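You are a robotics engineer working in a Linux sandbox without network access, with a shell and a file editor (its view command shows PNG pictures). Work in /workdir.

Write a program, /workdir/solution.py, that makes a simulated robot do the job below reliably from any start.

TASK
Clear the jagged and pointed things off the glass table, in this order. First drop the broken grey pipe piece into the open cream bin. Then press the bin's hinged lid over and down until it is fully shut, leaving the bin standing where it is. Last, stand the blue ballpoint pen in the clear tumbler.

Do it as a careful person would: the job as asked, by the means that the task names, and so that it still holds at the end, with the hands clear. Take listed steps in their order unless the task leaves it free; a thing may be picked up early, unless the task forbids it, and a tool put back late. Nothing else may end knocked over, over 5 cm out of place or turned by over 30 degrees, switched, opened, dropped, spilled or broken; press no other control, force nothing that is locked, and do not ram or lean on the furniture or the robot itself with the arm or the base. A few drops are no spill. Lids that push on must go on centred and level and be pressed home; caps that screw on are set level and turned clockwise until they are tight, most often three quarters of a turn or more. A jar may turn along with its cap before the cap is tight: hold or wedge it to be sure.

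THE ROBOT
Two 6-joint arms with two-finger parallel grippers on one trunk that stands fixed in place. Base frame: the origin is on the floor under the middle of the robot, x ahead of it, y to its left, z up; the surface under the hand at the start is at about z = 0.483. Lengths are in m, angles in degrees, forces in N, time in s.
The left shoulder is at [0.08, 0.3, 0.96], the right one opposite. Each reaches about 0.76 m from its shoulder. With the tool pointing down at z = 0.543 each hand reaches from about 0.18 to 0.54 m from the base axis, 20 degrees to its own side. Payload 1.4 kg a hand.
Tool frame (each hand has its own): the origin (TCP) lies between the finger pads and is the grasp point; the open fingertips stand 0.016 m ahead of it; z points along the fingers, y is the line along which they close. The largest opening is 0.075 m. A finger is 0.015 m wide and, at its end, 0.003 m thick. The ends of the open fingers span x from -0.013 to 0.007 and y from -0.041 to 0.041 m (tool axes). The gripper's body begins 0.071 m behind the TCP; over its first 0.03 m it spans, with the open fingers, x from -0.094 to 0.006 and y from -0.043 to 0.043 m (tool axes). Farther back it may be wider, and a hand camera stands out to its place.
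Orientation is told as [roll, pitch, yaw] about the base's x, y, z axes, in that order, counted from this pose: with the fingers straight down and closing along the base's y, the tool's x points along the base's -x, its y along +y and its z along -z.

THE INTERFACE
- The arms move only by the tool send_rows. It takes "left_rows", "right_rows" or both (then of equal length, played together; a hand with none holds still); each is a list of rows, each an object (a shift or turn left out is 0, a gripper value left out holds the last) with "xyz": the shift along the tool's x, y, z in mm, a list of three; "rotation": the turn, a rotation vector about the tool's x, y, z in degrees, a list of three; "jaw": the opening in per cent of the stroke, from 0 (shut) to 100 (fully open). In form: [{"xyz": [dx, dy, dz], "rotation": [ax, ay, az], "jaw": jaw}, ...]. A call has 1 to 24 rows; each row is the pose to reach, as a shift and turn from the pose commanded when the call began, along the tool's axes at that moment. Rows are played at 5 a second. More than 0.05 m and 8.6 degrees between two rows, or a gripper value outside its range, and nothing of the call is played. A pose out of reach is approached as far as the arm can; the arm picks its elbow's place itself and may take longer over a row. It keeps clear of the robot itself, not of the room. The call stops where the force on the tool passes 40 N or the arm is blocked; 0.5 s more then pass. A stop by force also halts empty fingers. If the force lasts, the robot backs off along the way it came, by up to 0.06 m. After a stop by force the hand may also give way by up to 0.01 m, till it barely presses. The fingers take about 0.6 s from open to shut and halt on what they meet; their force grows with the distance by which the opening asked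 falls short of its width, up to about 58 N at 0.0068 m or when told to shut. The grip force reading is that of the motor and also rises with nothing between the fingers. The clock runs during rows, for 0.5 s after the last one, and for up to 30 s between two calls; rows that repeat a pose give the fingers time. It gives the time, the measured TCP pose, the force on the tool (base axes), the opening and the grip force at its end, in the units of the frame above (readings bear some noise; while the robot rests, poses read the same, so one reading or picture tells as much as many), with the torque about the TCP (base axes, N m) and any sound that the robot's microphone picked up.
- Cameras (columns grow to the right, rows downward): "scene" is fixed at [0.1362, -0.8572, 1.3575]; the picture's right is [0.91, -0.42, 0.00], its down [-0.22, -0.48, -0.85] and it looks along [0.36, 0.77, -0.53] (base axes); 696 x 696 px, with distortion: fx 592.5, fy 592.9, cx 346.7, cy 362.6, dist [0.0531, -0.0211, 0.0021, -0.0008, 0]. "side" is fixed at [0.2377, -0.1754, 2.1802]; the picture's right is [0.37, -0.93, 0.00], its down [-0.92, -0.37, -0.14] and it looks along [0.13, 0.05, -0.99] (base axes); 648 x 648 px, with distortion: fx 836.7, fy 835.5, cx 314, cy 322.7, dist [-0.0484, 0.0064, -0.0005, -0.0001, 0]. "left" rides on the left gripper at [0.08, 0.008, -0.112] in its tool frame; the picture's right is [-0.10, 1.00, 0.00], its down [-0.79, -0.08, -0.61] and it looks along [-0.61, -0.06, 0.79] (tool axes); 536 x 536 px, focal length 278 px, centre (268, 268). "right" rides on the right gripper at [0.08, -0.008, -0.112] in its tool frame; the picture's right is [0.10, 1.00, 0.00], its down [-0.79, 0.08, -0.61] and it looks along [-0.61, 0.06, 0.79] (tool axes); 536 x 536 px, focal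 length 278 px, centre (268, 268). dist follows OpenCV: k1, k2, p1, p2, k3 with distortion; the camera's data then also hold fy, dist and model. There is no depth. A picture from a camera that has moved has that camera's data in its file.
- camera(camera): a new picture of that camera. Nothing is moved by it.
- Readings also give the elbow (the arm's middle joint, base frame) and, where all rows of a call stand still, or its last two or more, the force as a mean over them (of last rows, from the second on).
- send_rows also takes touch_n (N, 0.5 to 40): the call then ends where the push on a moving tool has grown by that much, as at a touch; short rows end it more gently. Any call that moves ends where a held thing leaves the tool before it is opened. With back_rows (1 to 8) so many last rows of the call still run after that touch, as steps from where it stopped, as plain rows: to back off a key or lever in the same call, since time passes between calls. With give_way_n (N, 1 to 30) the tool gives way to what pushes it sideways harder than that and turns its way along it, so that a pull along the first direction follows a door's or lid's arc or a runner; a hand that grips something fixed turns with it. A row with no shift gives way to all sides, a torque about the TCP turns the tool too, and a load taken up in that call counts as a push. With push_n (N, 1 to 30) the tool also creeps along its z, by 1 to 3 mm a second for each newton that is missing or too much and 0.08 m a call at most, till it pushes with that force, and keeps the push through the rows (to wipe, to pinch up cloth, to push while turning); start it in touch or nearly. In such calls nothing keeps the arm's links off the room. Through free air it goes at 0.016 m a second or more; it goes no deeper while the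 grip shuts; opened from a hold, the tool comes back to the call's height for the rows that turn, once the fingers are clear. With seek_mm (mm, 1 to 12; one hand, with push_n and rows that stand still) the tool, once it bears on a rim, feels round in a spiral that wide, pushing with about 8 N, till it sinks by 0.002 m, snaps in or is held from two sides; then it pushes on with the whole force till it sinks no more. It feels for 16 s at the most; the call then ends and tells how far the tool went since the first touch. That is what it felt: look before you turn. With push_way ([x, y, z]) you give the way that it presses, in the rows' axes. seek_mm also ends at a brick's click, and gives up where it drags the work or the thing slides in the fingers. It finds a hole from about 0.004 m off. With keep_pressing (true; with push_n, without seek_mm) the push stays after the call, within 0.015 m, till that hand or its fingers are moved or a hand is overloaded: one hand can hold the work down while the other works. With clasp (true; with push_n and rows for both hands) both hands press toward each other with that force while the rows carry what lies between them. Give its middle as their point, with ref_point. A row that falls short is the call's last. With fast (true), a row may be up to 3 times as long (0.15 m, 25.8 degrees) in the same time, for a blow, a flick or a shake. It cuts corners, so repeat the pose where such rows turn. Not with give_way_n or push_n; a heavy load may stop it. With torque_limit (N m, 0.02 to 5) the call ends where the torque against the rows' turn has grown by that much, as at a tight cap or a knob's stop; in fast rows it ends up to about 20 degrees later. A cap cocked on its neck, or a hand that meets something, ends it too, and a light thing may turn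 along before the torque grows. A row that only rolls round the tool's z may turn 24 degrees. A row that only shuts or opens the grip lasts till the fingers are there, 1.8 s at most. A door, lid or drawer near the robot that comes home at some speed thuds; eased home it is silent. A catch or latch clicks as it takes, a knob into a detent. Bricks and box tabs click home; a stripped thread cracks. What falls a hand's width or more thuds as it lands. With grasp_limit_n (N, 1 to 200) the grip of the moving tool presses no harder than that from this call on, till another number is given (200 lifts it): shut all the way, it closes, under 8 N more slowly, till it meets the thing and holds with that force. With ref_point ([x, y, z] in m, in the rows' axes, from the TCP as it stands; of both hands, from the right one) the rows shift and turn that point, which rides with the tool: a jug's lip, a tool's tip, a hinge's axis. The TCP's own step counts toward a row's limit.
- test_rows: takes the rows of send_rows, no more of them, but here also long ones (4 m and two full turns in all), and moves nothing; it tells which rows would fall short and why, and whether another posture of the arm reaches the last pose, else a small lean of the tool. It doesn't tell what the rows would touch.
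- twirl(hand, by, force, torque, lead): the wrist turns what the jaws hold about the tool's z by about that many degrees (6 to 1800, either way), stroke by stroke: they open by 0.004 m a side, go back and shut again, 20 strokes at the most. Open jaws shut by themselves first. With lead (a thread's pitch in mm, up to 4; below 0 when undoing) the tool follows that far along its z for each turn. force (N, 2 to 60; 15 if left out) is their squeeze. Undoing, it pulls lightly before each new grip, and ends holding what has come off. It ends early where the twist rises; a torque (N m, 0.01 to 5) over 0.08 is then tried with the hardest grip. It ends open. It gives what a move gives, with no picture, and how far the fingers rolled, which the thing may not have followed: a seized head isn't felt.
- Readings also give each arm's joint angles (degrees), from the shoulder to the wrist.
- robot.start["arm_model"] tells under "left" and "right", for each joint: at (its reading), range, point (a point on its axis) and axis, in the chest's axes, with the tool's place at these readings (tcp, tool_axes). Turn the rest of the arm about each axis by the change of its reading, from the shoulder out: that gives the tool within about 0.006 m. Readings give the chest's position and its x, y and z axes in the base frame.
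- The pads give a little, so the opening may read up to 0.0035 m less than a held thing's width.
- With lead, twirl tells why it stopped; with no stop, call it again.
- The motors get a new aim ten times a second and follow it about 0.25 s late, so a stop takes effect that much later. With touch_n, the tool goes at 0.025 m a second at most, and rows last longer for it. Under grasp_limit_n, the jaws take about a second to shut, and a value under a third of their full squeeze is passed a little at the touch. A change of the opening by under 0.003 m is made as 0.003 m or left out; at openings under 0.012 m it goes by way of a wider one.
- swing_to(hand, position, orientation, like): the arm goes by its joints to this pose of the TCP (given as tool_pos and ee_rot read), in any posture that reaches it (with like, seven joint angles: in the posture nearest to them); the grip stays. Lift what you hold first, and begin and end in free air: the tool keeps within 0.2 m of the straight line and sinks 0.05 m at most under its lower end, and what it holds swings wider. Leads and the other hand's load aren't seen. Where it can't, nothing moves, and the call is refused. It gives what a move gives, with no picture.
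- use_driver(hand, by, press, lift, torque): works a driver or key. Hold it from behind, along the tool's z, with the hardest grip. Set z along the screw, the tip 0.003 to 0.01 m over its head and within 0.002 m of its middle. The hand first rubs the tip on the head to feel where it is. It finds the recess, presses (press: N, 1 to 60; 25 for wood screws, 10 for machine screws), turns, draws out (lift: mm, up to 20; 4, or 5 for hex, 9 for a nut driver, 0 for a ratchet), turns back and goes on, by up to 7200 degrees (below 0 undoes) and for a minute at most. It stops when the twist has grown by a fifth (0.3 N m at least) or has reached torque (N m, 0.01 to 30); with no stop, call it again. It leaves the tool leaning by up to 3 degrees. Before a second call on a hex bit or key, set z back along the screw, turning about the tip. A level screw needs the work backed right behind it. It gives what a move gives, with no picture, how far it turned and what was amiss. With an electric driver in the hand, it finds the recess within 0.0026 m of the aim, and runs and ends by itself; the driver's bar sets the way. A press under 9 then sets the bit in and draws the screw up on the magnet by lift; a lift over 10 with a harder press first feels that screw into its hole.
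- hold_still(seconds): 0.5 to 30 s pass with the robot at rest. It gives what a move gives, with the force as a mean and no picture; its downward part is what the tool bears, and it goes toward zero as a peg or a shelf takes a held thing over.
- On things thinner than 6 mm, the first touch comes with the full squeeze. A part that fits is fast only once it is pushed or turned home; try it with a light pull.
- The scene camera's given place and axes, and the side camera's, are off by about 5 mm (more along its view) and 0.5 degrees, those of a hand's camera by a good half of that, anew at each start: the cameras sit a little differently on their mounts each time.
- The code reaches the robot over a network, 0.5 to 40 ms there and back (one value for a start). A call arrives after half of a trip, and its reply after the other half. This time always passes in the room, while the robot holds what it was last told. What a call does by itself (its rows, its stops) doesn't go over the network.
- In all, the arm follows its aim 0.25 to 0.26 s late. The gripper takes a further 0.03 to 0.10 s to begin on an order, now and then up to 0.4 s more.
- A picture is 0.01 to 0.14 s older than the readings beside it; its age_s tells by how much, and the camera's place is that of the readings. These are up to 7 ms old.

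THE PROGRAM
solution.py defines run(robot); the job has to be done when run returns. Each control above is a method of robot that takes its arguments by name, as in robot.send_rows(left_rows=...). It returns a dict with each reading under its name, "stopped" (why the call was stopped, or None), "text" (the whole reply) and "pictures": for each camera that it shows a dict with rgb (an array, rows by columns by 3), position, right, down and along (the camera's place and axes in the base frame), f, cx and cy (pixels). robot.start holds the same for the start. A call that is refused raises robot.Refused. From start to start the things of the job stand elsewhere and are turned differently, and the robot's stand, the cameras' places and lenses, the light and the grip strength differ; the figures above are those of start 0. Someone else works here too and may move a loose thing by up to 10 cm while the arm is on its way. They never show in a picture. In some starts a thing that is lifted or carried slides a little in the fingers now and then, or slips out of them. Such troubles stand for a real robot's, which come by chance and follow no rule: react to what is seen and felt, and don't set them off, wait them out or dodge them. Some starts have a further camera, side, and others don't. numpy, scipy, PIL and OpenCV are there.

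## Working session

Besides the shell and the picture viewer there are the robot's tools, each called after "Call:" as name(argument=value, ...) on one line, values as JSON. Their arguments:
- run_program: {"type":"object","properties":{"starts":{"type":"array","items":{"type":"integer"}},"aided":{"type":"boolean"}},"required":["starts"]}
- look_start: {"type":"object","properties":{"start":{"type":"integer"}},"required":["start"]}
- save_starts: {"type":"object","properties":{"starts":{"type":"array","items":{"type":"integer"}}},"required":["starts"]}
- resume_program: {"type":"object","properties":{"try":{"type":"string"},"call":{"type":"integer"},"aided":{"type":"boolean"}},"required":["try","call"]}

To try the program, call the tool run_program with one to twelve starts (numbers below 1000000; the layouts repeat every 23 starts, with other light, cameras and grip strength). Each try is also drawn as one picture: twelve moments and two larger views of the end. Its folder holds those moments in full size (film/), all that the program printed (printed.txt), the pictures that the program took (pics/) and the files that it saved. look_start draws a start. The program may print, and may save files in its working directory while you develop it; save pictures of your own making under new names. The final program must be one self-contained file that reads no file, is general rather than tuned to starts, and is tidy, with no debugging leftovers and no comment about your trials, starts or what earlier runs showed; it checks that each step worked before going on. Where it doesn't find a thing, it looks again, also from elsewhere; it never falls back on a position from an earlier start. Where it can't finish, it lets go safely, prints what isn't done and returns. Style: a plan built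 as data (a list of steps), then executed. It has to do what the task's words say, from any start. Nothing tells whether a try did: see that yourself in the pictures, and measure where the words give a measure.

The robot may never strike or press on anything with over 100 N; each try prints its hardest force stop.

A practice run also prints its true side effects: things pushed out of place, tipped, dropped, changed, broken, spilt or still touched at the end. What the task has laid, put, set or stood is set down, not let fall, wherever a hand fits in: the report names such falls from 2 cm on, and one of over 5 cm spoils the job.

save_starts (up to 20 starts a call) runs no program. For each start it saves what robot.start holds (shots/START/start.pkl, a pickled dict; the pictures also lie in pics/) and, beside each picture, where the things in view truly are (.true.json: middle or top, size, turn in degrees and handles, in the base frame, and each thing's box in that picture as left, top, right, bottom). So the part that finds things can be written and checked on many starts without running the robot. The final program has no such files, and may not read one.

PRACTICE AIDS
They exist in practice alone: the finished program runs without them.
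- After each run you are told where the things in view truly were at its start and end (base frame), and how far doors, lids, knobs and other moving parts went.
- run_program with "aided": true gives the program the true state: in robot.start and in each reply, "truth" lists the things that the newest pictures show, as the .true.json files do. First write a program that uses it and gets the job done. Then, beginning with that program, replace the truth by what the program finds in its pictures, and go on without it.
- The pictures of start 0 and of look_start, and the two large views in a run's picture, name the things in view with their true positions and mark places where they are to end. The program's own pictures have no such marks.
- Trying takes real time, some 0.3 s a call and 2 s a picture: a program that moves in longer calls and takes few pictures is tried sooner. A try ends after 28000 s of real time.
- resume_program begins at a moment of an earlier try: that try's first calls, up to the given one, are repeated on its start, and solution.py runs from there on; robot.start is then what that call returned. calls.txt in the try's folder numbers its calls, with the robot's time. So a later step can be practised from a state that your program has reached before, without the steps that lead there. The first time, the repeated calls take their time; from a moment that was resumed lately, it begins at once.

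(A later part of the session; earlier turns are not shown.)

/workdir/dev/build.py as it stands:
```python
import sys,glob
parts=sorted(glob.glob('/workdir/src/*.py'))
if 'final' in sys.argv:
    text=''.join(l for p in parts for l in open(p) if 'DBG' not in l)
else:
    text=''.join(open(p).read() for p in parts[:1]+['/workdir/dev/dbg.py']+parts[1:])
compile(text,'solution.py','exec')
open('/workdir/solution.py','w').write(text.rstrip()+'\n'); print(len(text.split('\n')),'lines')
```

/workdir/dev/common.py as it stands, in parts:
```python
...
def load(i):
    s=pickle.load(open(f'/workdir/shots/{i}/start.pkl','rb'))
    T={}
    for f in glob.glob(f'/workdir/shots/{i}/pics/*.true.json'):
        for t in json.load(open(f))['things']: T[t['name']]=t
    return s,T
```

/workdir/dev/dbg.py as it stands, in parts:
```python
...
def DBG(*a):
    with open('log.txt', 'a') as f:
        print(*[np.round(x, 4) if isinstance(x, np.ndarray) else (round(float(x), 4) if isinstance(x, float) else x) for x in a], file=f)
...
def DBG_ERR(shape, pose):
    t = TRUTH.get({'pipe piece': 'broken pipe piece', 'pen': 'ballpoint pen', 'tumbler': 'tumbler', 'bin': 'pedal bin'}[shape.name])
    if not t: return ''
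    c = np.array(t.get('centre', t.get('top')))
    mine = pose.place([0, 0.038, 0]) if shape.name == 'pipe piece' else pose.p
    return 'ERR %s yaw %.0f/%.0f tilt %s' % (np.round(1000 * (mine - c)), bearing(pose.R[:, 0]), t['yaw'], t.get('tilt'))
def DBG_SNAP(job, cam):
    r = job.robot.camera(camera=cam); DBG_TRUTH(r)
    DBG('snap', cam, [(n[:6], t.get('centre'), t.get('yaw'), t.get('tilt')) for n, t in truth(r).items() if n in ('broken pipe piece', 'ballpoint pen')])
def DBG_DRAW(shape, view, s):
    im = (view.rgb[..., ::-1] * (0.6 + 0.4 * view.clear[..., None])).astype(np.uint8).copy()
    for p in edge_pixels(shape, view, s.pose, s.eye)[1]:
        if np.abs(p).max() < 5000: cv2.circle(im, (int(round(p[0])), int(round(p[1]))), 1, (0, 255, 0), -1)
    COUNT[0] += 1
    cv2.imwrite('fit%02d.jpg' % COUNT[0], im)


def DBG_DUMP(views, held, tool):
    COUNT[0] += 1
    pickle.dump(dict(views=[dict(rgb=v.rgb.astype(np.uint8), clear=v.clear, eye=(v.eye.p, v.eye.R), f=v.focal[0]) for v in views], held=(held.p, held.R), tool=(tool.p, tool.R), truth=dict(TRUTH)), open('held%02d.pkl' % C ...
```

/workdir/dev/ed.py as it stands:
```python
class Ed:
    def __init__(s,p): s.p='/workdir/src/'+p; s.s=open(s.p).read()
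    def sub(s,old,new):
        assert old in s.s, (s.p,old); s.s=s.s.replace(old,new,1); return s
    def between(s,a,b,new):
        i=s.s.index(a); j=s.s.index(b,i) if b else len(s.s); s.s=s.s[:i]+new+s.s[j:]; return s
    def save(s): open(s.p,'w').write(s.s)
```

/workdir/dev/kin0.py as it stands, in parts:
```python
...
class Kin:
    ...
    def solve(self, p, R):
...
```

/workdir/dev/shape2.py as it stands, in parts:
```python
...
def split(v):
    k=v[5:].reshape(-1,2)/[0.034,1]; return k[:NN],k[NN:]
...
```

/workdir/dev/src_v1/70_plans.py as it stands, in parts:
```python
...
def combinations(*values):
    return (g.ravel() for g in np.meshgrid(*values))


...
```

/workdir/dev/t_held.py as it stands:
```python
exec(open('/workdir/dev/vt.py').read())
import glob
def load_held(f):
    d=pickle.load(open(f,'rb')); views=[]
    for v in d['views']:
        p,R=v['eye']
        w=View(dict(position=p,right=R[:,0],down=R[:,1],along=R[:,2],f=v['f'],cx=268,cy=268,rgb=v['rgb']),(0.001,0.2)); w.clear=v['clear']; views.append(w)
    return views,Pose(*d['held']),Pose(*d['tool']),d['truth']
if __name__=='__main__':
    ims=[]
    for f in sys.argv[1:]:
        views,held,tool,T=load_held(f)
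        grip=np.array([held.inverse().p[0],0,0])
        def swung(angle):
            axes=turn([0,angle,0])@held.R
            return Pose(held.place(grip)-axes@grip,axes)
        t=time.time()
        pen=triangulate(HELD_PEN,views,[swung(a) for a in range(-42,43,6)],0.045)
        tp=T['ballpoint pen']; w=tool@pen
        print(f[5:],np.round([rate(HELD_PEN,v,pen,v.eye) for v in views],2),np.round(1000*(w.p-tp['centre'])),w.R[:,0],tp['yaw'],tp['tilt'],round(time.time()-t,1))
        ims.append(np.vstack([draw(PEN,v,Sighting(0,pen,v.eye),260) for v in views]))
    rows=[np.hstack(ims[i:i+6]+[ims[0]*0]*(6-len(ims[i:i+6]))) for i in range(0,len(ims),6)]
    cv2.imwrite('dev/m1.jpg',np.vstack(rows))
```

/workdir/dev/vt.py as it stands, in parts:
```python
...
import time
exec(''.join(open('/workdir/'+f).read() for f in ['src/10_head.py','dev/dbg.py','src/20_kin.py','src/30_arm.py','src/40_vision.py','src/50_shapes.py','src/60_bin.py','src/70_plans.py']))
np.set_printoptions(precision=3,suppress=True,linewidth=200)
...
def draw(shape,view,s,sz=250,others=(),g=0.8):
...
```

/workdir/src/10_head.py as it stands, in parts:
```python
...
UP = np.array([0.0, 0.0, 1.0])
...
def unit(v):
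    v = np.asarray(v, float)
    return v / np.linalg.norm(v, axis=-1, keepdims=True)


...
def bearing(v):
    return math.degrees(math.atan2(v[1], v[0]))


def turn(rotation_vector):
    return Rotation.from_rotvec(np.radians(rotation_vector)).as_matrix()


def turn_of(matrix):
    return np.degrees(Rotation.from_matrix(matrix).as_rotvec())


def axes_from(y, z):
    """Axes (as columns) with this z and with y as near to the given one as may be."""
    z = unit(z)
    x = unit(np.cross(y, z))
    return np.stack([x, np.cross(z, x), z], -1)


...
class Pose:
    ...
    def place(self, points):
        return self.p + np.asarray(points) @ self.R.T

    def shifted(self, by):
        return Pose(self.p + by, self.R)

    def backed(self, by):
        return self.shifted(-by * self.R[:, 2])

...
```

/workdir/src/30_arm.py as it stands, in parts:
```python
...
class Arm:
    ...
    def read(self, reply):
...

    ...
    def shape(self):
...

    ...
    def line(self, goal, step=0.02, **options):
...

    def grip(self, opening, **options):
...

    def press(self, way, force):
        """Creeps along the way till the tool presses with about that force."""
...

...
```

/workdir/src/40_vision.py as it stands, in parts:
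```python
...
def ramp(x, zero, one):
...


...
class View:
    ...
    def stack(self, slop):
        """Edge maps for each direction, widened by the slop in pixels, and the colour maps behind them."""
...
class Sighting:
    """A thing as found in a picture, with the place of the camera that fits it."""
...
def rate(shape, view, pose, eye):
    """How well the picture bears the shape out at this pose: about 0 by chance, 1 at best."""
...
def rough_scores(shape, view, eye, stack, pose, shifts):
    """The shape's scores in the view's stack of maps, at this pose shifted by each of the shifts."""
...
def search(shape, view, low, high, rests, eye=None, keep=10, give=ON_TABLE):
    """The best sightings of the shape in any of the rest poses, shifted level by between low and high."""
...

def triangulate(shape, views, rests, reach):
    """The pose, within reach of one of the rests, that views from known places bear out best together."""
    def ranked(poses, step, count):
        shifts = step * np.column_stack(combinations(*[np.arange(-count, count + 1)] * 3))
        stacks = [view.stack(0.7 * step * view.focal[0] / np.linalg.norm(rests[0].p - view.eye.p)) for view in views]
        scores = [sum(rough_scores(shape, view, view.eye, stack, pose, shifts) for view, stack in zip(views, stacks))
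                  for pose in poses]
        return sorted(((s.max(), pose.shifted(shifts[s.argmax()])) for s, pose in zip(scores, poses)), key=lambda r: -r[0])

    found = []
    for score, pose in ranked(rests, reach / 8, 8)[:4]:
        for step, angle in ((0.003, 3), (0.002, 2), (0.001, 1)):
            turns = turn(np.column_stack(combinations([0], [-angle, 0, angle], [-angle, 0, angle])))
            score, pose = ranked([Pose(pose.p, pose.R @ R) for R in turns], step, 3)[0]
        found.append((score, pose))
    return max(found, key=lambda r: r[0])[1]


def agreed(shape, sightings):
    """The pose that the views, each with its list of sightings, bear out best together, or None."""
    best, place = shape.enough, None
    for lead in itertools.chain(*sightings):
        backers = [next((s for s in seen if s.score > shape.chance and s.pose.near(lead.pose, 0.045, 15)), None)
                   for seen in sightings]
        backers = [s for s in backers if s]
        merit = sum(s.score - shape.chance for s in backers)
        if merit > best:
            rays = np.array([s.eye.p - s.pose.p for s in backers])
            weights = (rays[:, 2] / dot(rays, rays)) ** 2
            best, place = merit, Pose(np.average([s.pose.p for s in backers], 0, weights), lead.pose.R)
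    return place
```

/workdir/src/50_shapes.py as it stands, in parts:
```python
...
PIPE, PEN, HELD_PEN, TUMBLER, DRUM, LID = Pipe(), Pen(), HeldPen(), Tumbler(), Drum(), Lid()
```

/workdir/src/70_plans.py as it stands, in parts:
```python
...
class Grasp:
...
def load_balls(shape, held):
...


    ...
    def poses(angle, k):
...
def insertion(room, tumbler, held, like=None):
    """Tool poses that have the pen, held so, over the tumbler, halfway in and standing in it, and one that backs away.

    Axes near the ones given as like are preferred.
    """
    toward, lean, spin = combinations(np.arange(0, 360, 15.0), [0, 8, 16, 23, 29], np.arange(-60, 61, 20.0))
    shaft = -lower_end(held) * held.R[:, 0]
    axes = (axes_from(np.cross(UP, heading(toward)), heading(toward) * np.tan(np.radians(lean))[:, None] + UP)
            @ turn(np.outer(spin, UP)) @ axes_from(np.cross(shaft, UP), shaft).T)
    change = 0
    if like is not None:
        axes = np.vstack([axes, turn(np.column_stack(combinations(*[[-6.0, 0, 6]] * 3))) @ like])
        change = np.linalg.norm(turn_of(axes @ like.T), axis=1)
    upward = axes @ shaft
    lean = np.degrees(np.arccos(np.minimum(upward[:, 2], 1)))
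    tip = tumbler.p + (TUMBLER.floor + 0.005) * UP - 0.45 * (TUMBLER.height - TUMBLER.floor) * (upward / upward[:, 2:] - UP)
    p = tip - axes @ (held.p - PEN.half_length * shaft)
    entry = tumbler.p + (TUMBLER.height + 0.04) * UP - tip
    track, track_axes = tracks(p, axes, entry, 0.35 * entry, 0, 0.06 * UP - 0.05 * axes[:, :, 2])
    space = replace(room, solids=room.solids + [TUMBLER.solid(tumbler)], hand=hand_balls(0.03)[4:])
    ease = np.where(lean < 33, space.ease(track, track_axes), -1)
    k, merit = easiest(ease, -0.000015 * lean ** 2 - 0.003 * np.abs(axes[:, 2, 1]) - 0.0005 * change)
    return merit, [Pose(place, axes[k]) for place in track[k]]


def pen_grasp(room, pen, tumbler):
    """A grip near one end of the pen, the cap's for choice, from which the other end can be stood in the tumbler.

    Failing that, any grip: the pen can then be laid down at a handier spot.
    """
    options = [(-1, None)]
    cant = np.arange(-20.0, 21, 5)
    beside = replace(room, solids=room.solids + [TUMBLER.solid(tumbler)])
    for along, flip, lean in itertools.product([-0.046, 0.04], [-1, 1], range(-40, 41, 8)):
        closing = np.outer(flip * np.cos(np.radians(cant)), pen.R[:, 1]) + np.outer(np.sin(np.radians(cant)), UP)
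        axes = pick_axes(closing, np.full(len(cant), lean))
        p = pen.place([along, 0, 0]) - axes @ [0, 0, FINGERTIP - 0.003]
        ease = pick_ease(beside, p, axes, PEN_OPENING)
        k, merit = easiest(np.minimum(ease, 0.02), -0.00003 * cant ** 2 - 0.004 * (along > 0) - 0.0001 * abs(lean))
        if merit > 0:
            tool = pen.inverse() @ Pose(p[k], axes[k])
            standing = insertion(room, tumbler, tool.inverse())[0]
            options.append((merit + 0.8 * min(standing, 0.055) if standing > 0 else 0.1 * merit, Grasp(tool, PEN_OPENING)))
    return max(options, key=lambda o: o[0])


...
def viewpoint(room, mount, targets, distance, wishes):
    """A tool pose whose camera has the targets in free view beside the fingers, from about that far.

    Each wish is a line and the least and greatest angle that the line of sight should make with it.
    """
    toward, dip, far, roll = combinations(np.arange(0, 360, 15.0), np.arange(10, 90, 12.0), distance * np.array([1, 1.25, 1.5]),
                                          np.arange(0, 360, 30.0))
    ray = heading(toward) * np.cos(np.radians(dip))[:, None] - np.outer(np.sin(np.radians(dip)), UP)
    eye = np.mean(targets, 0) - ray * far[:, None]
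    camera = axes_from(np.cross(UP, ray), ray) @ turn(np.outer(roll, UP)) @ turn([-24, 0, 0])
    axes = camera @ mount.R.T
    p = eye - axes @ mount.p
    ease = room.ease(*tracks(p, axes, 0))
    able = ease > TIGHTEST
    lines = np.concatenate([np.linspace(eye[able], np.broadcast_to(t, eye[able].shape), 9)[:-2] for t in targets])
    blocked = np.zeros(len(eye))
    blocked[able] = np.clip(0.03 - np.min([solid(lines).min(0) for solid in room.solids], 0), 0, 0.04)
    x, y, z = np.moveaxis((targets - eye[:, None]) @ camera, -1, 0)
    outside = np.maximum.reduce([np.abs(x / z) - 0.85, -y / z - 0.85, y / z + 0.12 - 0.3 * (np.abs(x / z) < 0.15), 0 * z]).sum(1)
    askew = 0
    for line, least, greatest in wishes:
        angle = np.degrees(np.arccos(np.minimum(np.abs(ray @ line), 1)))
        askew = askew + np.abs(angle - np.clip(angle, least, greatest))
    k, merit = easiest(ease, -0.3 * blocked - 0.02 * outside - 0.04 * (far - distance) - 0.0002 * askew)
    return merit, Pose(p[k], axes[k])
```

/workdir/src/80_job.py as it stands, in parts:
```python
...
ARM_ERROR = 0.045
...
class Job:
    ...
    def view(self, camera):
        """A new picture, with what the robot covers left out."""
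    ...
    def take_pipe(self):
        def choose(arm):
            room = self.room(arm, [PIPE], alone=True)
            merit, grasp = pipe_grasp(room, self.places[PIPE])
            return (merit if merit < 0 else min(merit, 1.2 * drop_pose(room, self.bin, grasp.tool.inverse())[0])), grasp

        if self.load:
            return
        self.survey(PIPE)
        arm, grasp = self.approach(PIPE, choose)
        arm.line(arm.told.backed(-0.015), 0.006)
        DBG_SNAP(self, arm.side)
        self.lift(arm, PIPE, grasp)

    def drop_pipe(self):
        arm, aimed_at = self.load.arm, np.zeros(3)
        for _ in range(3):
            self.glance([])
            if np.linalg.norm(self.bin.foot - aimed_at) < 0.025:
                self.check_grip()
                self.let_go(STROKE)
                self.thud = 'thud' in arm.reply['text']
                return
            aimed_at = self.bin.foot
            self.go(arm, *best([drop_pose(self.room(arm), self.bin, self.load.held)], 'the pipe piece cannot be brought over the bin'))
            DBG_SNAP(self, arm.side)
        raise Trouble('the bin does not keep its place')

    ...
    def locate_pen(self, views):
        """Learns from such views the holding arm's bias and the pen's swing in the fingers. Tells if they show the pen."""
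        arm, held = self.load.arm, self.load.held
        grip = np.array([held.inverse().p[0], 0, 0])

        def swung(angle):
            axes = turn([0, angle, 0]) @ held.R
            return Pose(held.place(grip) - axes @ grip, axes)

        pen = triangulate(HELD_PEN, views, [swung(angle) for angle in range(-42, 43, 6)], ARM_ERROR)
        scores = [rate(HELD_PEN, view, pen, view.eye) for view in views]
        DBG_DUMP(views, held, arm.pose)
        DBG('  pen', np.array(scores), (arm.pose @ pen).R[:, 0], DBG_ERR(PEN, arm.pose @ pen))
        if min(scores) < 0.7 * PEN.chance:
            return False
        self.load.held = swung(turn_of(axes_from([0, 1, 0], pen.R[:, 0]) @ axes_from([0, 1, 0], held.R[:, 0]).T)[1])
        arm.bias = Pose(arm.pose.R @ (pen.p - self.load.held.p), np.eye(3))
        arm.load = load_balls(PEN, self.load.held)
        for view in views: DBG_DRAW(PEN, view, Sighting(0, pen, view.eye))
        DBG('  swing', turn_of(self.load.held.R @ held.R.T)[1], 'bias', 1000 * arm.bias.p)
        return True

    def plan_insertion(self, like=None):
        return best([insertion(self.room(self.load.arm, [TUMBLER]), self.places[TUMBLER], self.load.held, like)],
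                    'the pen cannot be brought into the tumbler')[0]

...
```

View /workdir/dev/m1.jpg

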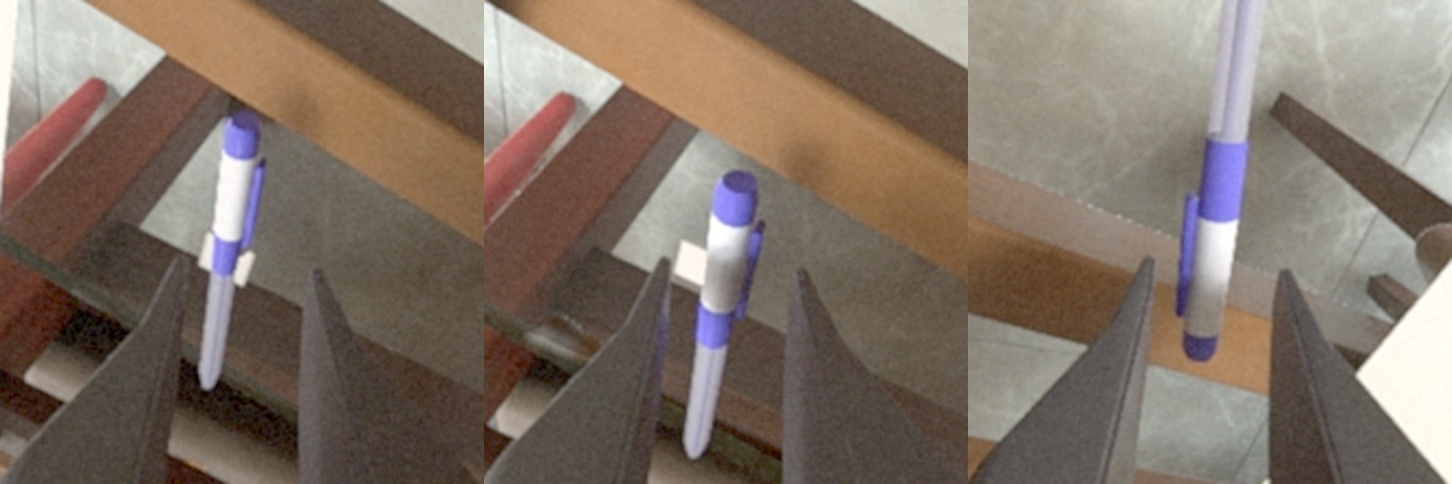

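```bash
cd /workdir; python - <<'E'
exec(open('/workdir/dev/ed.py').read())
e=Ed('40_vision.py')
e.between('def triangulate(','def agreed(','''def best_shifts(shape, views, poses, step, count):
    """The poses, each shifted by up to count steps to where the views bear it out best; the best come first."""
    shifts = step * np.column_stack(combinations(*[np.arange(-count, count + 1)] * 3))
    stacks = [view.stack(0.7 * step * view.focal[0] / np.linalg.norm(poses[0].p - view.eye.p)) for view in views]
    scores = [sum(rough_scores(shape, view, view.eye, stack, pose, shifts) for view, stack in zip(views, stacks)) for pose in poses]
    return [poses[k].shifted(shifts[scores[k].argmax()]) for k in np.argsort([-s.max() for s in scores])]


def triangulate(shape, views, rests, reach):
    """Finds a rod within reach of one of the rests, in views from known places. Gives its two ends and each view's score.

    Each view is matched on its own and counts only across its line of sight, so that small errors of their places do no harm.
    """
    def matched(view, pose):
        for step, angle in ((0.003, 4), (0.002, 2.5), (0.001, 1.5)):
            turns = turn(np.column_stack(combinations([0], [-angle, 0, angle], [-angle, 0, angle])))
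            pose = best_shifts(shape, [view], [Pose(pose.p, pose.R @ R) for R in turns], step, 2)[0]
        return Sighting(rate(shape, view, pose, view.eye), pose, view.eye)

    leads = best_shifts(shape, views, rests, reach / 8, 8)[:3]
    lead, seen = max(((lead, [matched(view, lead) for view in views]) for lead in leads), key=lambda o: sum(s.score for s in o[1]))
    ends = []
    for end in np.outer([-1, 1], [shape.half_length, 0, 0]):
        points = [s.pose.place(end) for s in seen] + [lead.place(end)]
        rays = [unit(point - s.eye.p) for point, s in zip(points, seen)]
        weights = [(np.eye(3) - np.outer(ray, ray)) * ramp(s.score, 0.2, 0.6) for ray, s in zip(rays, seen)] + [0.04 * np.eye(3)]
        ends.append(np.linalg.solve(sum(weights), sum(w @ point for w, point in zip(weights, points))))
    DBG_SEEN(views, seen)
    return np.array(ends), [s.score for s in seen]


''').save()
e=Ed('70_plans.py')
e.sub("y / z + 0.12 - 0.3 * (np.abs(x / z) < 0.15), 0 * z]).sum(1)","y / z - fingers, 0 * z]).sum(1)")
e.sub("    outside = np.max","    fingers = np.interp(np.abs(x / z), [0.08, 0.14, 0.4, 0.9], [0.1, -0.27, -0.27, 0.15])\n    outside = np.max")
e.sub("-0.00003 * cant ** 2","-0.00005 * cant ** 2").save()
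e=Ed('80_job.py')
e.between("        pen = triangulate(","    def plan_insertion(",'''        ends, scores = triangulate(HELD_PEN, views, [swung(angle) for angle in range(-42, 43, 6)], ARM_ERROR)
        DBG_DUMP(views, held, arm.pose)
        DBG('  pen', np.array(scores), arm.pose.R @ unit(ends[1] - ends[0]), DBG_ERR(PEN, arm.pose @ Pose(ends.mean(0), axes_from([0, 1, 0], ends[1] - ends[0])[:, [2, 0, 1]])))
        if sum(scores) < 1.6 * PEN.chance:
            return False
        self.load.held = swung(turn_of(axes_from([0, 1, 0], ends[1] - ends[0]) @ axes_from([0, 1, 0], held.R[:, 0]).T)[1])
        arm.bias = Pose(arm.pose.R @ (ends.mean(0) - self.load.held.p), np.eye(3))
        arm.load = load_balls(PEN, self.load.held)
        DBG('  swing', turn_of(self.load.held.R @ held.R.T)[1], 'bias', 1000 * arm.bias.p)
        return True

''')
e.sub('''        arm.line(arm.told.backed(-0.015), 0.006)
        arm.press(-UP, 3)
''','''        arm.line(arm.told.backed(-0.009), 0.006)
        arm.grip(0.02)
        arm.press(-UP, 3)
''').save()
s=open('/workdir/dev/t_held.py').read()
i=s.index("        pen=triangulate"); j=s.index("    rows=")
s=s[:i]+'''        ends,sc=triangulate(HELD_PEN,views,[swung(a) for a in range(-42,43,6)],0.045)
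        tp=T['ballpoint pen']; w=tool.place(ends); d=unit(w[1]-w[0])
        print(f[5:],np.round(sc,2),np.round(1000*(w.mean(0)-tp['centre'])),d,round(bearing(d)),tp['yaw'],round(np.degrees(np.arcsin(abs(d[2])))),tp['tilt'],round(time.time()-t,1))
        ims.append(np.vstack([draw(PEN,v,s,260) for v,s in zip(views,LAST[0])]))
'''+s[j:]
s=s.replace("def load_held","LAST=[0]\ndef DBG_SEEN(v,s): LAST[0]=s\ndef load_held")
open('/workdir/dev/t_held.py','w').write(s)
E
cat >> dev/dbg.py <<'E'
def DBG_SEEN(views, seen):
    for v, s in zip(views, seen): DBG_DRAW(PEN, v, s)


E
rm -f dev/m?.jpg; python dev/t_held.py runs/013_start1/held{11,15,18,30}.pkl $(ls runs/013_start2/held* | head -3) runs/013_start3/held*.pkl
```

```text
013_start1/held11.pkl [0.62 0.77] [ 4. -6. -6.] [ 0.021 -0.439 -0.898] -87 -91.0 64 64 1.1
013_start1/held15.pkl [0.61 0.46] [ 3. -4. -4.] [ 0.084 -0.417 -0.905] -79 -86.0 65 65 1.0
013_start1/held18.pkl [0.61 0.75] [ 6. -5. -5.] [ 0.164 -0.45  -0.878] -70 -71.0 61 60 1.0
013_start1/held30.pkl [0.63 0.61] [ 6. -4. -7.] [ 0.174 -0.427 -0.887] -68 -71.0 63 60 1.0
013_start2/held12.pkl [0.64 0.73] [ -2.  -2. -11.] [ 0.101 -0.357 -0.929] -74 -79.0 68 69 1.0
013_start2/held16.pkl [0.65 0.73] [ 0. -0. -7.] [ 0.109 -0.353 -0.929] -73 -76.0 68 70 1.0
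013_start2/held20.pkl [0.65 0.63] [ -1.  -1. -13.] [ 0.098 -0.305 -0.947] -72 -76.0 71 71 1.0
013_start3/held09.pkl [0.29 0.64] [-2.  5. -8.] [-0.147 -0.465  0.873] -108 -109.0 61 69 0.9
013_start3/held12.pkl [0.62 0.53] [ 1.  8. -8.] [ 0.012 -0.314  0.949] -88 -83.0 72 79 1.0
013_start3/held16.pkl [0.63 0.6 ] [ 2.  5. -8.] [ 0.026 -0.342  0.94 ] -86 -81.0 70 78 1.0
013_start3/held20.pkl [0.61 0.36] [ 1.  4. -4.] [ 0.013 -0.321  0.947] -88 -84.0 71 78 0.9
013_start3/held22.pkl [0.62 0.39] [-1.  4. -1.] [ 0.016 -0.266  0.964] -87 -82.0 75 77 0.9
```

View /workdir/dev/m1.jpg

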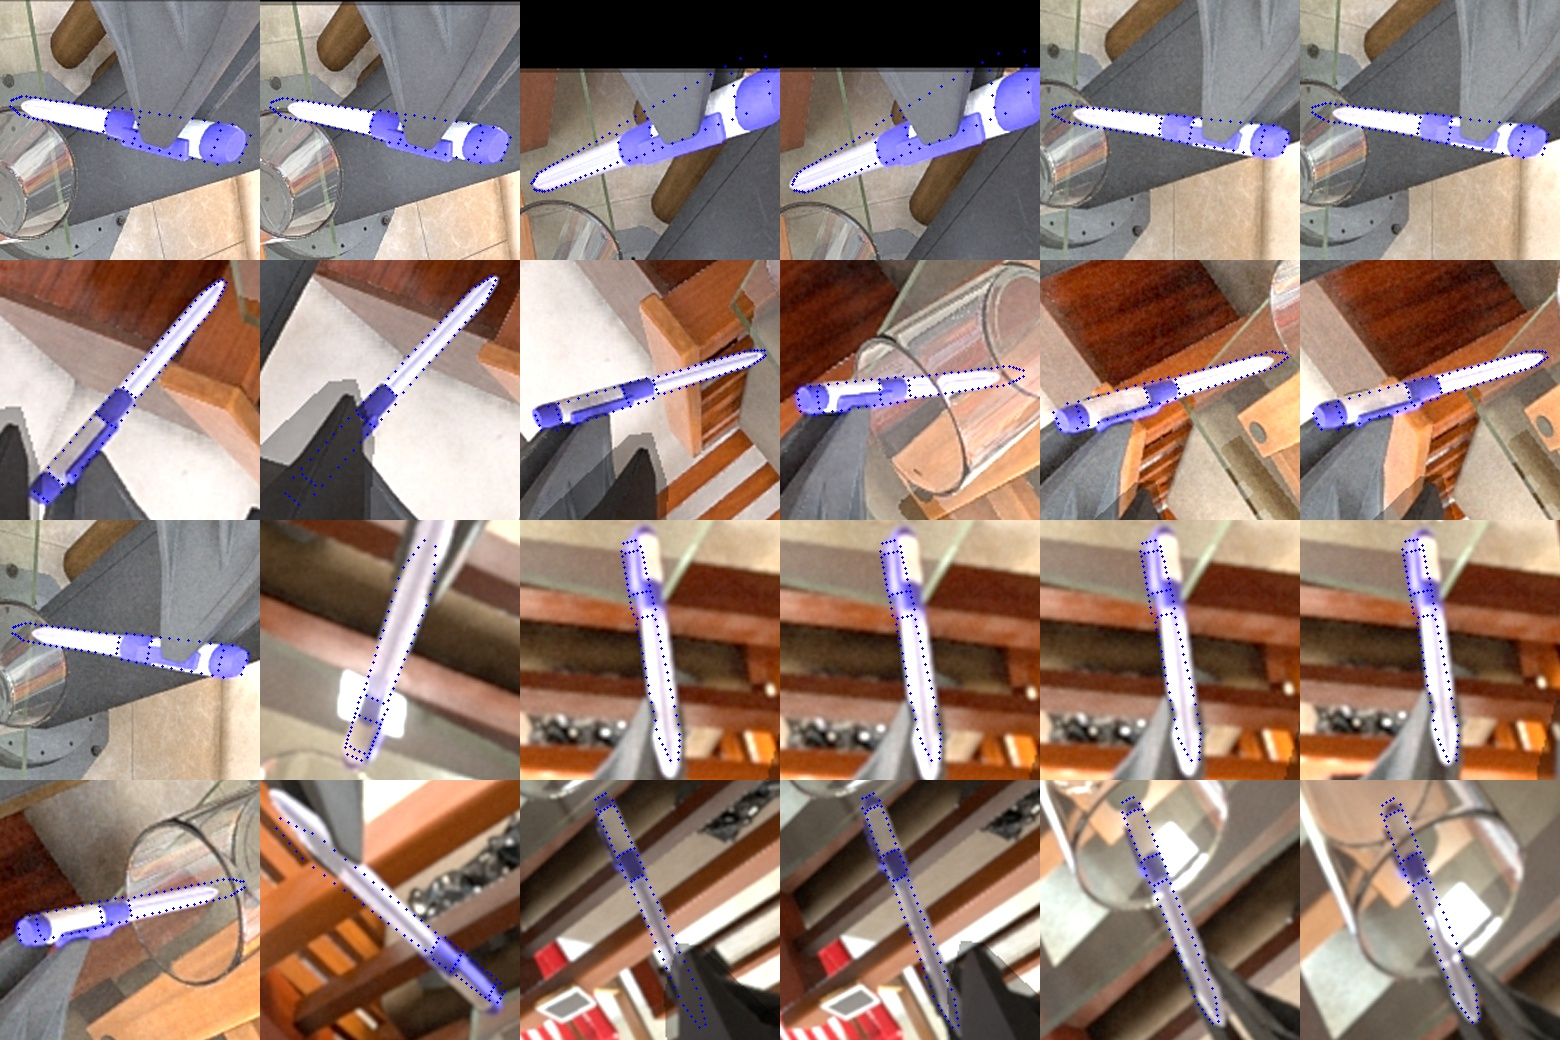

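```bash
cd /workdir; sed -i 's/(TUMBLER.floor + 0.005) \* UP/(TUMBLER.floor + 0.001) * UP/' src/70_plans.py; python dev/build.py
```

```text
1682 lines
```

Call:
run_program(starts=[0,4,5,6,7,8], aided=true)

```text
start 0: the program ran to its end; ended at 190 s after 97 calls; force stops 0; side effects: none; picture: runs/014_start0/film.png
truly, at the start (base frame, m): broken pipe piece middle [0.272, -0.232, 0.51], turned -170.0 degrees; pedal bin lid middle [0.578, -0.12, 0.957], turned to 94.0 degrees (shut 0.0, open 94.0); ballpoint pen middle [0.472, 0.025, 0.488], turned -113.0 degrees; tumbler top [0.372, 0.001, 0.495], turned 95.0 degrees; pedal bin middle [0.541, -0.263, 0.656], turned -14.0 degrees; mobile phone middle [0.564, 0.383, 0.584], turned 160.0 degrees; pedal middle [0.504, -0.408, 0.522], turned to -0.0 degrees (shut 0.0, open 6.0)
truly, at the end (base frame, m): pedal bin lid middle [0.541, -0.264, 0.846], turned to -0.0 degrees (shut 0.0, open 94.0); ballpoint pen middle [0.374, -0.01, 0.551], turned 111.0 degrees; tumbler top [0.372, 0.001, 0.495], turned 95.0 degrees
truly, parts that move: pedal bin lid turns from 0 (shut) to 94 (open) degrees: 94 at the start, -0 to 94 on the way, -0 at the end; pedal turns from 0 (shut) to 6 (open) degrees: -0 at the start, -0 to -0 on the way, -0 at the end
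The job is done.

start 4: the program ran to its end; ended at 182 s after 95 calls; force stops 0; side effects: none; picture: runs/014_start4/film.png
truly, at the start (base frame, m): broken pipe piece middle [0.31, -0.15, 0.51], turned -73.0 degrees; bin top [0.572, -0.251, 0.507], turned -178.0 degrees; pedal bin lid middle [0.577, -0.399, 0.957], turned to 94.0 degrees (shut 0.0, open 94.0); ballpoint pen middle [0.392, 0.004, 0.488], turned -47.0 degrees; tumbler top [0.285, 0.132, 0.495], turned 3.0 degrees; mobile phone middle [0.564, 0.383, 0.584], turned 160.0 degrees; pedal bin middle [0.572, -0.251, 0.656], turned -178.0 degrees; tumbler middle [0.285, 0.132, 0.529], turned 3.0 degrees; pedal middle [0.567, -0.101, 0.522], turned to -0.0 degrees (shut 0.0, open 6.0)
truly, at the end (base frame, m): pedal bin lid middle [0.572, -0.25, 0.846], turned to -0.0 degrees (shut 0.0, open 94.0); ballpoint pen middle [0.28, 0.146, 0.552], turned 107.0 degrees; tumbler top [0.285, 0.132, 0.495], turned 3.0 degrees; mobile phone middle [0.564, 0.383, 0.584], turned 160.0 degrees
truly, parts that move: pedal bin lid turns from 0 (shut) to 94 (open) degrees: 94 at the start, -0 to 94 on the way, -0 at the end; pedal turns from 0 (shut) to 6 (open) degrees: -0 at the start, -0 to -0 on the way, -0 at the end
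The job is done.

start 5: the program ran to its end; ended at 239 s after 117 calls; force stops 0; side effects: none; picture: runs/014_start5/film.png
truly, at the start (base frame, m): broken pipe piece middle [0.261, -0.163, 0.51], turned 105.0 degrees; bin top [0.55, -0.28, 0.507], turned 180.0 degrees; pedal bin lid middle [0.55, -0.428, 0.957], turned to 94.0 degrees (shut 0.0, open 94.0); ballpoint pen middle [0.408, -0.016, 0.488], turned -114.0 degrees; tumbler top [0.291, 0.007, 0.495], turned 124.0 degrees; mobile phone middle [0.564, 0.333, 0.584], turned 160.0 degrees; pedal bin middle [0.55, -0.28, 0.656], turned 180.0 degrees; pedal middle [0.55, -0.13, 0.522], turned to -0.0 degrees (shut 0.0, open 6.0)
truly, at the end (base frame, m): pedal bin lid middle [0.55, -0.279, 0.846], turned to -0.0 degrees (shut 0.0, open 94.0); ballpoint pen middle [0.29, -0.007, 0.552], turned 124.0 degrees; tumbler top [0.291, 0.007, 0.495], turned 124.0 degrees
truly, parts that move: pedal bin lid turns from 0 (shut) to 94 (open) degrees: 94 at the start, -0 to 94 on the way, -0 at the end; pedal turns from 0 (shut) to 6 (open) degrees: -0 at the start, -0 to -0 on the way, -0 at the end
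take_pipe: the right arm stopped: stopped in row 6 (right hand): the held thing left the tool; the commanded pose is now the measured one
The job is done.

start 6: the program ran to its end; ended at 175 s after 93 calls; force stops 0; side effects: none; picture: runs/014_start6/film.png
truly, at the start (base frame, m): broken pipe piece middle [0.277, -0.217, 0.51], turned 77.0 degrees; pedal bin lid middle [0.55, -0.428, 0.957], turned to 94.0 degrees (shut 0.0, open 94.0); ballpoint pen middle [0.405, -0.03, 0.488], turned -177.0 degrees; tumbler top [0.28, 0.057, 0.495], turned -141.0 degrees; mobile phone middle [0.564, 0.333, 0.584], turned 160.0 degrees; pedal bin middle [0.55, -0.28, 0.656], turned 180.0 degrees; phone side key middle [0.587, 0.293, 0.584], slid to -0.0 (shut 0.0, open 0.001); pedal middle [0.55, -0.13, 0.522], turned to -0.0 degrees (shut 0.0, open 6.0)
truly, at the end (base frame, m): pedal bin lid middle [0.55, -0.279, 0.846], turned to -0.0 degrees (shut 0.0, open 94.0); ballpoint pen middle [0.258, 0.052, 0.56], turned 177.0 degrees; tumbler top [0.28, 0.057, 0.495], turned -141.0 degrees
truly, parts that move: pedal bin lid turns from 0 (shut) to 94 (open) degrees: 94 at the start, -0 to 94 on the way, -0 at the end; phone side key slides from 0 (shut) to 1 (open) mm: -0 at the start, -0 to -0 on the way, -0 at the end; pedal turns from 0 (shut) to 6 (open) degrees: -0 at the start, -0 to -0 on the way, -0 at the end
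The job is done.

start 7: the program ran to its end; ended at 225 s after 105 calls; force stops 0; side effects: none; picture: runs/014_start7/film.png
truly, at the start (base frame, m): broken pipe piece middle [0.313, -0.26, 0.51], turned 143.0 degrees; pedal bin lid middle [0.569, -0.108, 0.957], turned to 94.0 degrees (shut 0.0, open 94.0); ballpoint pen middle [0.432, 0.144, 0.488], turned -169.0 degrees; tumbler top [0.351, -0.002, 0.495], turned 68.0 degrees; mobile phone middle [0.564, 0.383, 0.584], turned 160.0 degrees; pedal bin middle [0.559, -0.255, 0.656], turned -4.0 degrees; pedal middle [0.549, -0.405, 0.522], turned to -0.0 degrees (shut 0.0, open 6.0)
truly, at the end (base frame, m): pedal bin lid middle [0.559, -0.256, 0.846], turned to -0.0 degrees (shut 0.0, open 94.0); ballpoint pen middle [0.35, -0.013, 0.551], turned 93.0 degrees; tumbler top [0.351, -0.002, 0.495], turned 68.0 degrees
truly, parts that move: pedal bin lid turns from 0 (shut) to 94 (open) degrees: 94 at the start, -0 to 94 on the way, -0 at the end; pedal turns from 0 (shut) to 6 (open) degrees: -0 at the start, -0 to -0 on the way, -0 at the end
take_pipe: the pipe piece is no longer where it was seen
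The job is done.

start 8: the program ran to its end; ended at 170 s after 93 calls; force stops 0; side effects: none; picture: runs/014_start8/film.png
truly, at the start (base frame, m): broken pipe piece middle [0.287, -0.087, 0.51], turned 135.0 degrees; bin top [0.55, -0.28, 0.507], turned 180.0 degrees; pedal bin lid middle [0.55, -0.428, 0.957], turned to 94.0 degrees (shut 0.0, open 94.0); ballpoint pen middle [0.477, -0.044, 0.488], turned -59.0 degrees; tumbler top [0.331, 0.091, 0.495], turned 134.0 degrees; mobile phone middle [0.564, 0.333, 0.584], turned 160.0 degrees; pedal bin middle [0.55, -0.28, 0.656], turned 180.0 degrees; tumbler middle [0.331, 0.091, 0.529], turned 134.0 degrees; pedal middle [0.55, -0.13, 0.522], turned to -0.0 degrees (shut 0.0, open 6.0)
truly, at the end (base frame, m): pedal bin lid middle [0.55, -0.279, 0.846], turned to -0.0 degrees (shut 0.0, open 94.0); ballpoint pen middle [0.329, 0.102, 0.551], turned -72.0 degrees; tumbler top [0.331, 0.091, 0.495], turned 134.0 degrees; plastic bag middle [0.184, 0.47, 0.412]
truly, parts that move: pedal bin lid turns from 0 (shut) to 94 (open) degrees: 94 at the start, -0 to 94 on the way, -0 at the end; pedal turns from 0 (shut) to 6 (open) degrees: -0 at the start, -0 to -0 on the way, -0 at the end
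The job is done.
```

```bash
cd /workdir; cat > dev/sum.sh <<'E'
#!/bin/bash
for d in "$@"; do echo "== $d"; grep -E '^(TROUBLE|grasp|  pen|leans|stroke)' $d/log.txt | sed -e 's/ \[\[.*//' -e 's/array//g' -e 's/\(  pen \[[^]]*\]\) \[[^]]*\]/\1/' | cut -c1-130 | awk '/^  pen/{n++; if(n%4!=1&&n%4!=0) next} {print}'; grep -E '^play' $d/log.txt | python3 -c "
import sys,re
m=0
for l in sys.stdin:
    f=[float(x) for x in re.search(r' F \[([^]]*)\]',l).group(1).split()]; m=max(m,sum(x*x for x in f)**.5)
print('maxF',round(m,1))"; done
E
chmod +x dev/sum.sh; dev/sum.sh runs/014_start*; grep -B8 -A12 'left the tool' runs/014_start5/log.txt | cut -c1-210 | head -32
```

```text
== runs/014_start0
grasp right [0. 0. 0.] 0.075 [ 0.  0. -1.]
stroke left 101.0 43.0
stroke right 13.0 0
grasp left [-0.046 -0.001  0.013] 0.03 [ 0.08  -0.034 -0.996]
  pen [0.575 0.654] ERR [-1. -6. -0.] yaw 94/109 tilt 63
  pen [0.502 0.567] ERR [ 1. -5. -1.] yaw 92/107 tilt 65
leans [([0., 0., 0.]), ([0.743, 0.714, 0.603])]
maxF 12.6
== runs/014_start4
grasp right [0.032 0.053 0.002] 0.04 [ 0.247  0.077 -0.966]
stroke right 107.0 49.0
stroke right 16.0 0
grasp right [ 0.04  -0.001  0.013] 0.03 [ 0.064  0.059 -0.996]
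  pen [0.739 0.734] ERR [-6. -2. -6.] yaw 107/107 tilt 72
  pen [0.76  0.481] ERR [-2. -0. -0.] yaw 111/109 tilt 69
leans [([0.793, 0.787, 0.552]), ([0.696, 0.691, 0.686])]
maxF 11.6
== runs/014_start5
grasp right [0. 0. 0.] 0.075 [ 0.  0. -1.]
TROUBLE take_pipe the right arm stopped: stopped in row 6 (right hand): the held thing left the tool; the commanded pose is now th
grasp right [ 0.001 -0.     0.006] 0.075 [ 0.021 -0.172 -0.985]
stroke right 107.0 49.0
stroke right 13.0 0
grasp left [-0.048  0.     0.013] 0.03 [-0.057 -0.127 -0.99 ]
  pen [0.588 0.781] ERR [-2. 15. -9.] yaw 96/94 tilt 67
  pen [0.559 0.455] ERR [ -2.  16. -12.] yaw 97/92 tilt 68
leans [([0.915, 0.915, 0.71 ]), ([0.891, 0.807, 0.789])]
maxF 10.0
== runs/014_start6
grasp right [0.034 0.073 0.005] 0.04 [ 0.216 -0.22  -0.951]
stroke right 107.0 49.0
stroke right 16.0 0
grasp left [0.047 0.001 0.011] 0.03 [ 0.524  0.108 -0.845]
  pen [0.746 0.75 ] ERR [-2.  2. -7.] yaw -162/-157 tilt 83
  pen [0.757 0.671] ERR [-1.  1. -6.] yaw -151/-164 tilt 84
leans [([0.921, 0.919, 0.648]), ([0.86 , 0.858, 0.657])]
maxF 11.6
== runs/014_start7
grasp right [0.004 0.01  0.011] 0.075 [ 0.273 -0.206 -0.94 ]
TROUBLE take_pipe the pipe piece is no longer where it was seen
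grasp right [0. 0. 0.] 0.075 [ 0.  0. -1.]
stroke left 107.0 49.0
stroke right 16.0 0
grasp left [-0.046 -0.001  0.013] 0.03 [ 0.019 -0.085 -0.996]
  pen [0.549 0.725] ERR [  4.  15. -13.] yaw 90/89 tilt 66
  pen [0.554 0.546] ERR [ 4. 12. -9.] yaw 90/86 tilt 66
leans [([0.011, 0.01 , 0.006]), ([0.863, 0.759, 0.666])]
maxF 15.5
== runs/014_start8
grasp right [-0.001  0.012  0.008] 0.075 [ 0.064  0.302 -0.951]
stroke right 107.0 49.0
stroke right 13.0 0
grasp right [-0.046 -0.002  0.013] 0.03 [ 0.149  0.09  -0.985]
  pen [0.66 0.72] ERR [ 6. -2. -7.] yaw -71/-72 tilt 73
  pen [0.649 0.645] ERR [ 6. -2. -9.] yaw -74/-70 tilt 73
leans [([0.517, 0.47 , 0.435]), ([0.873, 0.657, 0.575])]
maxF 11.5
reach [ 0.5 -1.1  0.8] [ 0.1 -0.1 -0. ]
close pipe piece [0.598 0.598 0.178 0.053]
  moved [3.984 1.905 0.   ] bias [-3.837 -6.409  4.156] [-2.319  0.158  0.051] ERR [-1.  9. -6.] yaw 107/105 tilt 0
play right 3 p [ 0.297 -0.139  0.515] err [ 3.  -0.4  2.7] [-0.1 -0.4 -0.1] F [-1.8 -1.   4.7] o 0.0749 None ([], 33.5)
reach [ 0.7 -0.4 -0.2] [-0.1  0.1  0.2]
play right 3 p [ 0.297 -0.138  0.5  ] err [ 2.7 -0.4  3.1] [-0.1 -0.4 -0. ] F [-1.2 -1.4  3.6] o 0.0749 None ([], 34.6)
snap right [('broken', [0.261, -0.163, 0.51], 105.0, 0), ('ballpo', [0.408, -0.016, 0.488], -114.0, 7)]
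play right 2 p [ 0.298 -0.137  0.5  ] err [4.3 1.4 2.7] [-0.  -0.4 -0. ] F [2.3 0.1 2.8] o 0.0668 None ([], 35.8)
play right 6 p [ 0.294 -0.139  0.556] err [-4.4 -2.8 -3.4] [-0.4  0.6 -0. ] F [-0.2 -0.4  1. ] o 0.0 stopped in row 6 (right hand): the held thing left the tool; the commanded pose is now the measured one (['st
TROUBLE take_pipe the right arm stopped: stopped in row 6 (right hand): the held thing left the tool; the commanded pose is now the measured one
===== recover
play right 2 p [ 0.294 -0.14   0.556] err [ 0.  -0.2 -0.3] [0. 0. 0.] F [-0.4  0.7 -0.6] o 0.04 None ([], 39.4)
play right 5 p [ 0.29  -0.146  0.601] err [-3.1 -1.2 -3.1] [0.3 0.6 0.5] F [ 0.8  0.4 -3.7] o 0.04 None ([], 41.0)
play right 24 p [ 0.358 -0.42   0.993] err [ 1.   0.3 -1.7] [0.1 0.2 0.6] F [-0.4  0.5 -1.6] o 0.04 None ([], 46.9)
play right 10 p [ 0.217 -0.488  0.868] err [-0.1 -0.4  2.7] [-0.7 -0.1  0.6] F [-2.   1.8  1.2] o 0.04 None ([], 49.4)
===== pipe_is_in_bin
===== take_pipe
bin [ 0.544 -0.286  0.483] 88.0 1.8584 ERR [  -6.   -6. -173.] yaw 0/180 tilt 0
find tumbler [0.292 0.017 0.483] ERR [  1.   9. -12.] yaw -0/124 tilt None
find pipe piece [ 0.266 -0.15   0.504] ERR [-4.  9. -6.] yaw 97/97 tilt 0
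best 0.0458 no hand can get at the pipe piece
grasp right [ 0.001 -0.     0.006] 0.075 [ 0.021 -0.172 -0.985] [[36.968 81.765 90.657 12.642 -8.634 30.557]]
```

View /workdir/runs/014_start5/film.png

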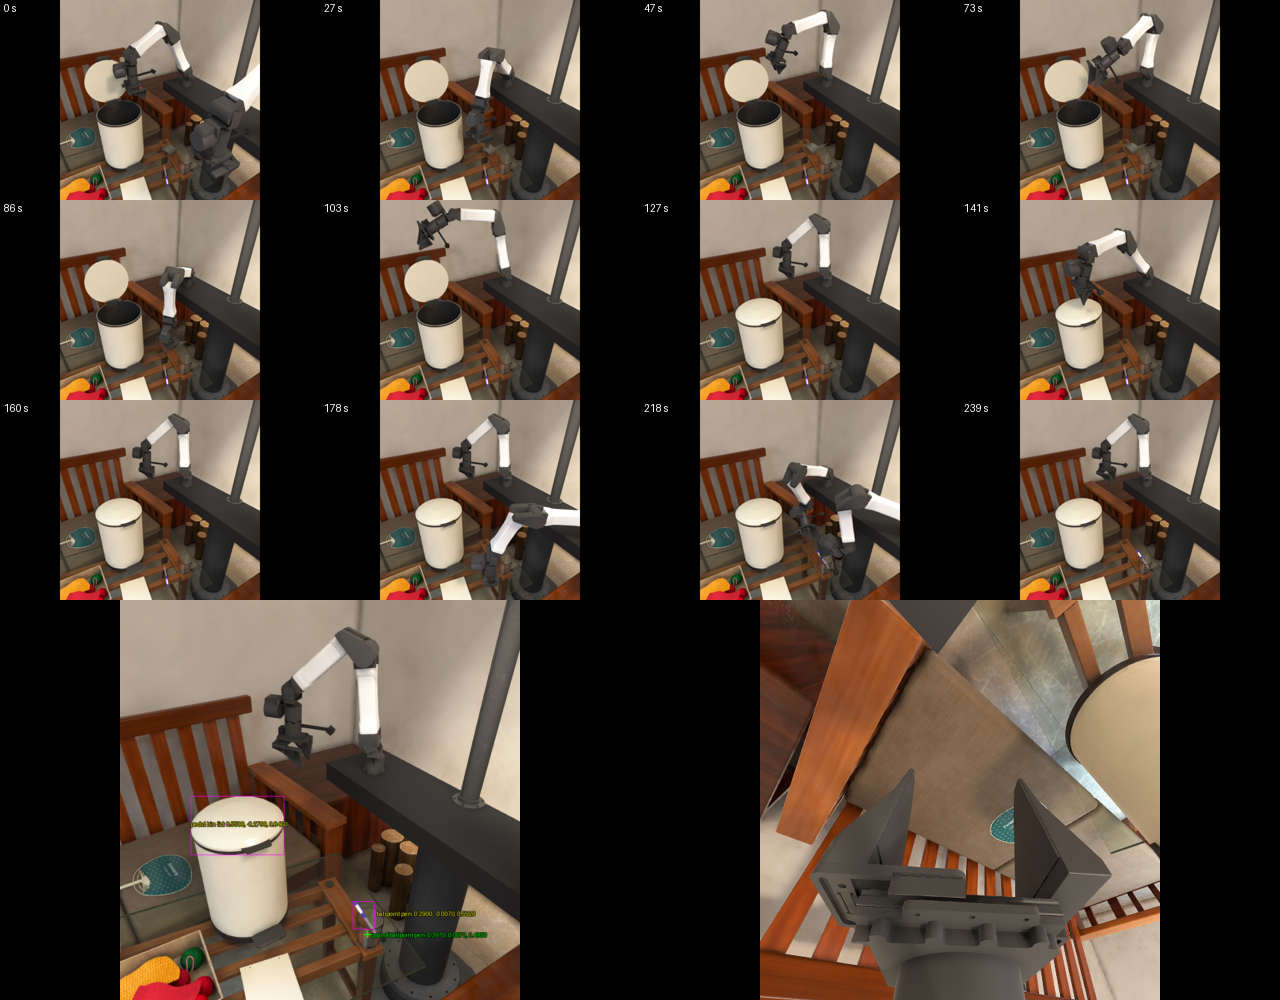

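```bash
cd /workdir; sed -i 's/(TUMBLER.floor + 0.001) \* UP/(TUMBLER.floor - 0.002) * UP/' src/70_plans.py; python - <<'E'
exec(open('/workdir/dev/ed.py').read())
Ed('80_job.py').sub("""                self.thud = 'thud' in arm.reply['text']
""","""                self.thud = 'thud' in arm.reply['text']
                DBG_SNAP(self, arm.side)
""").save()
E
python dev/build.py
```

```text
1683 lines
```

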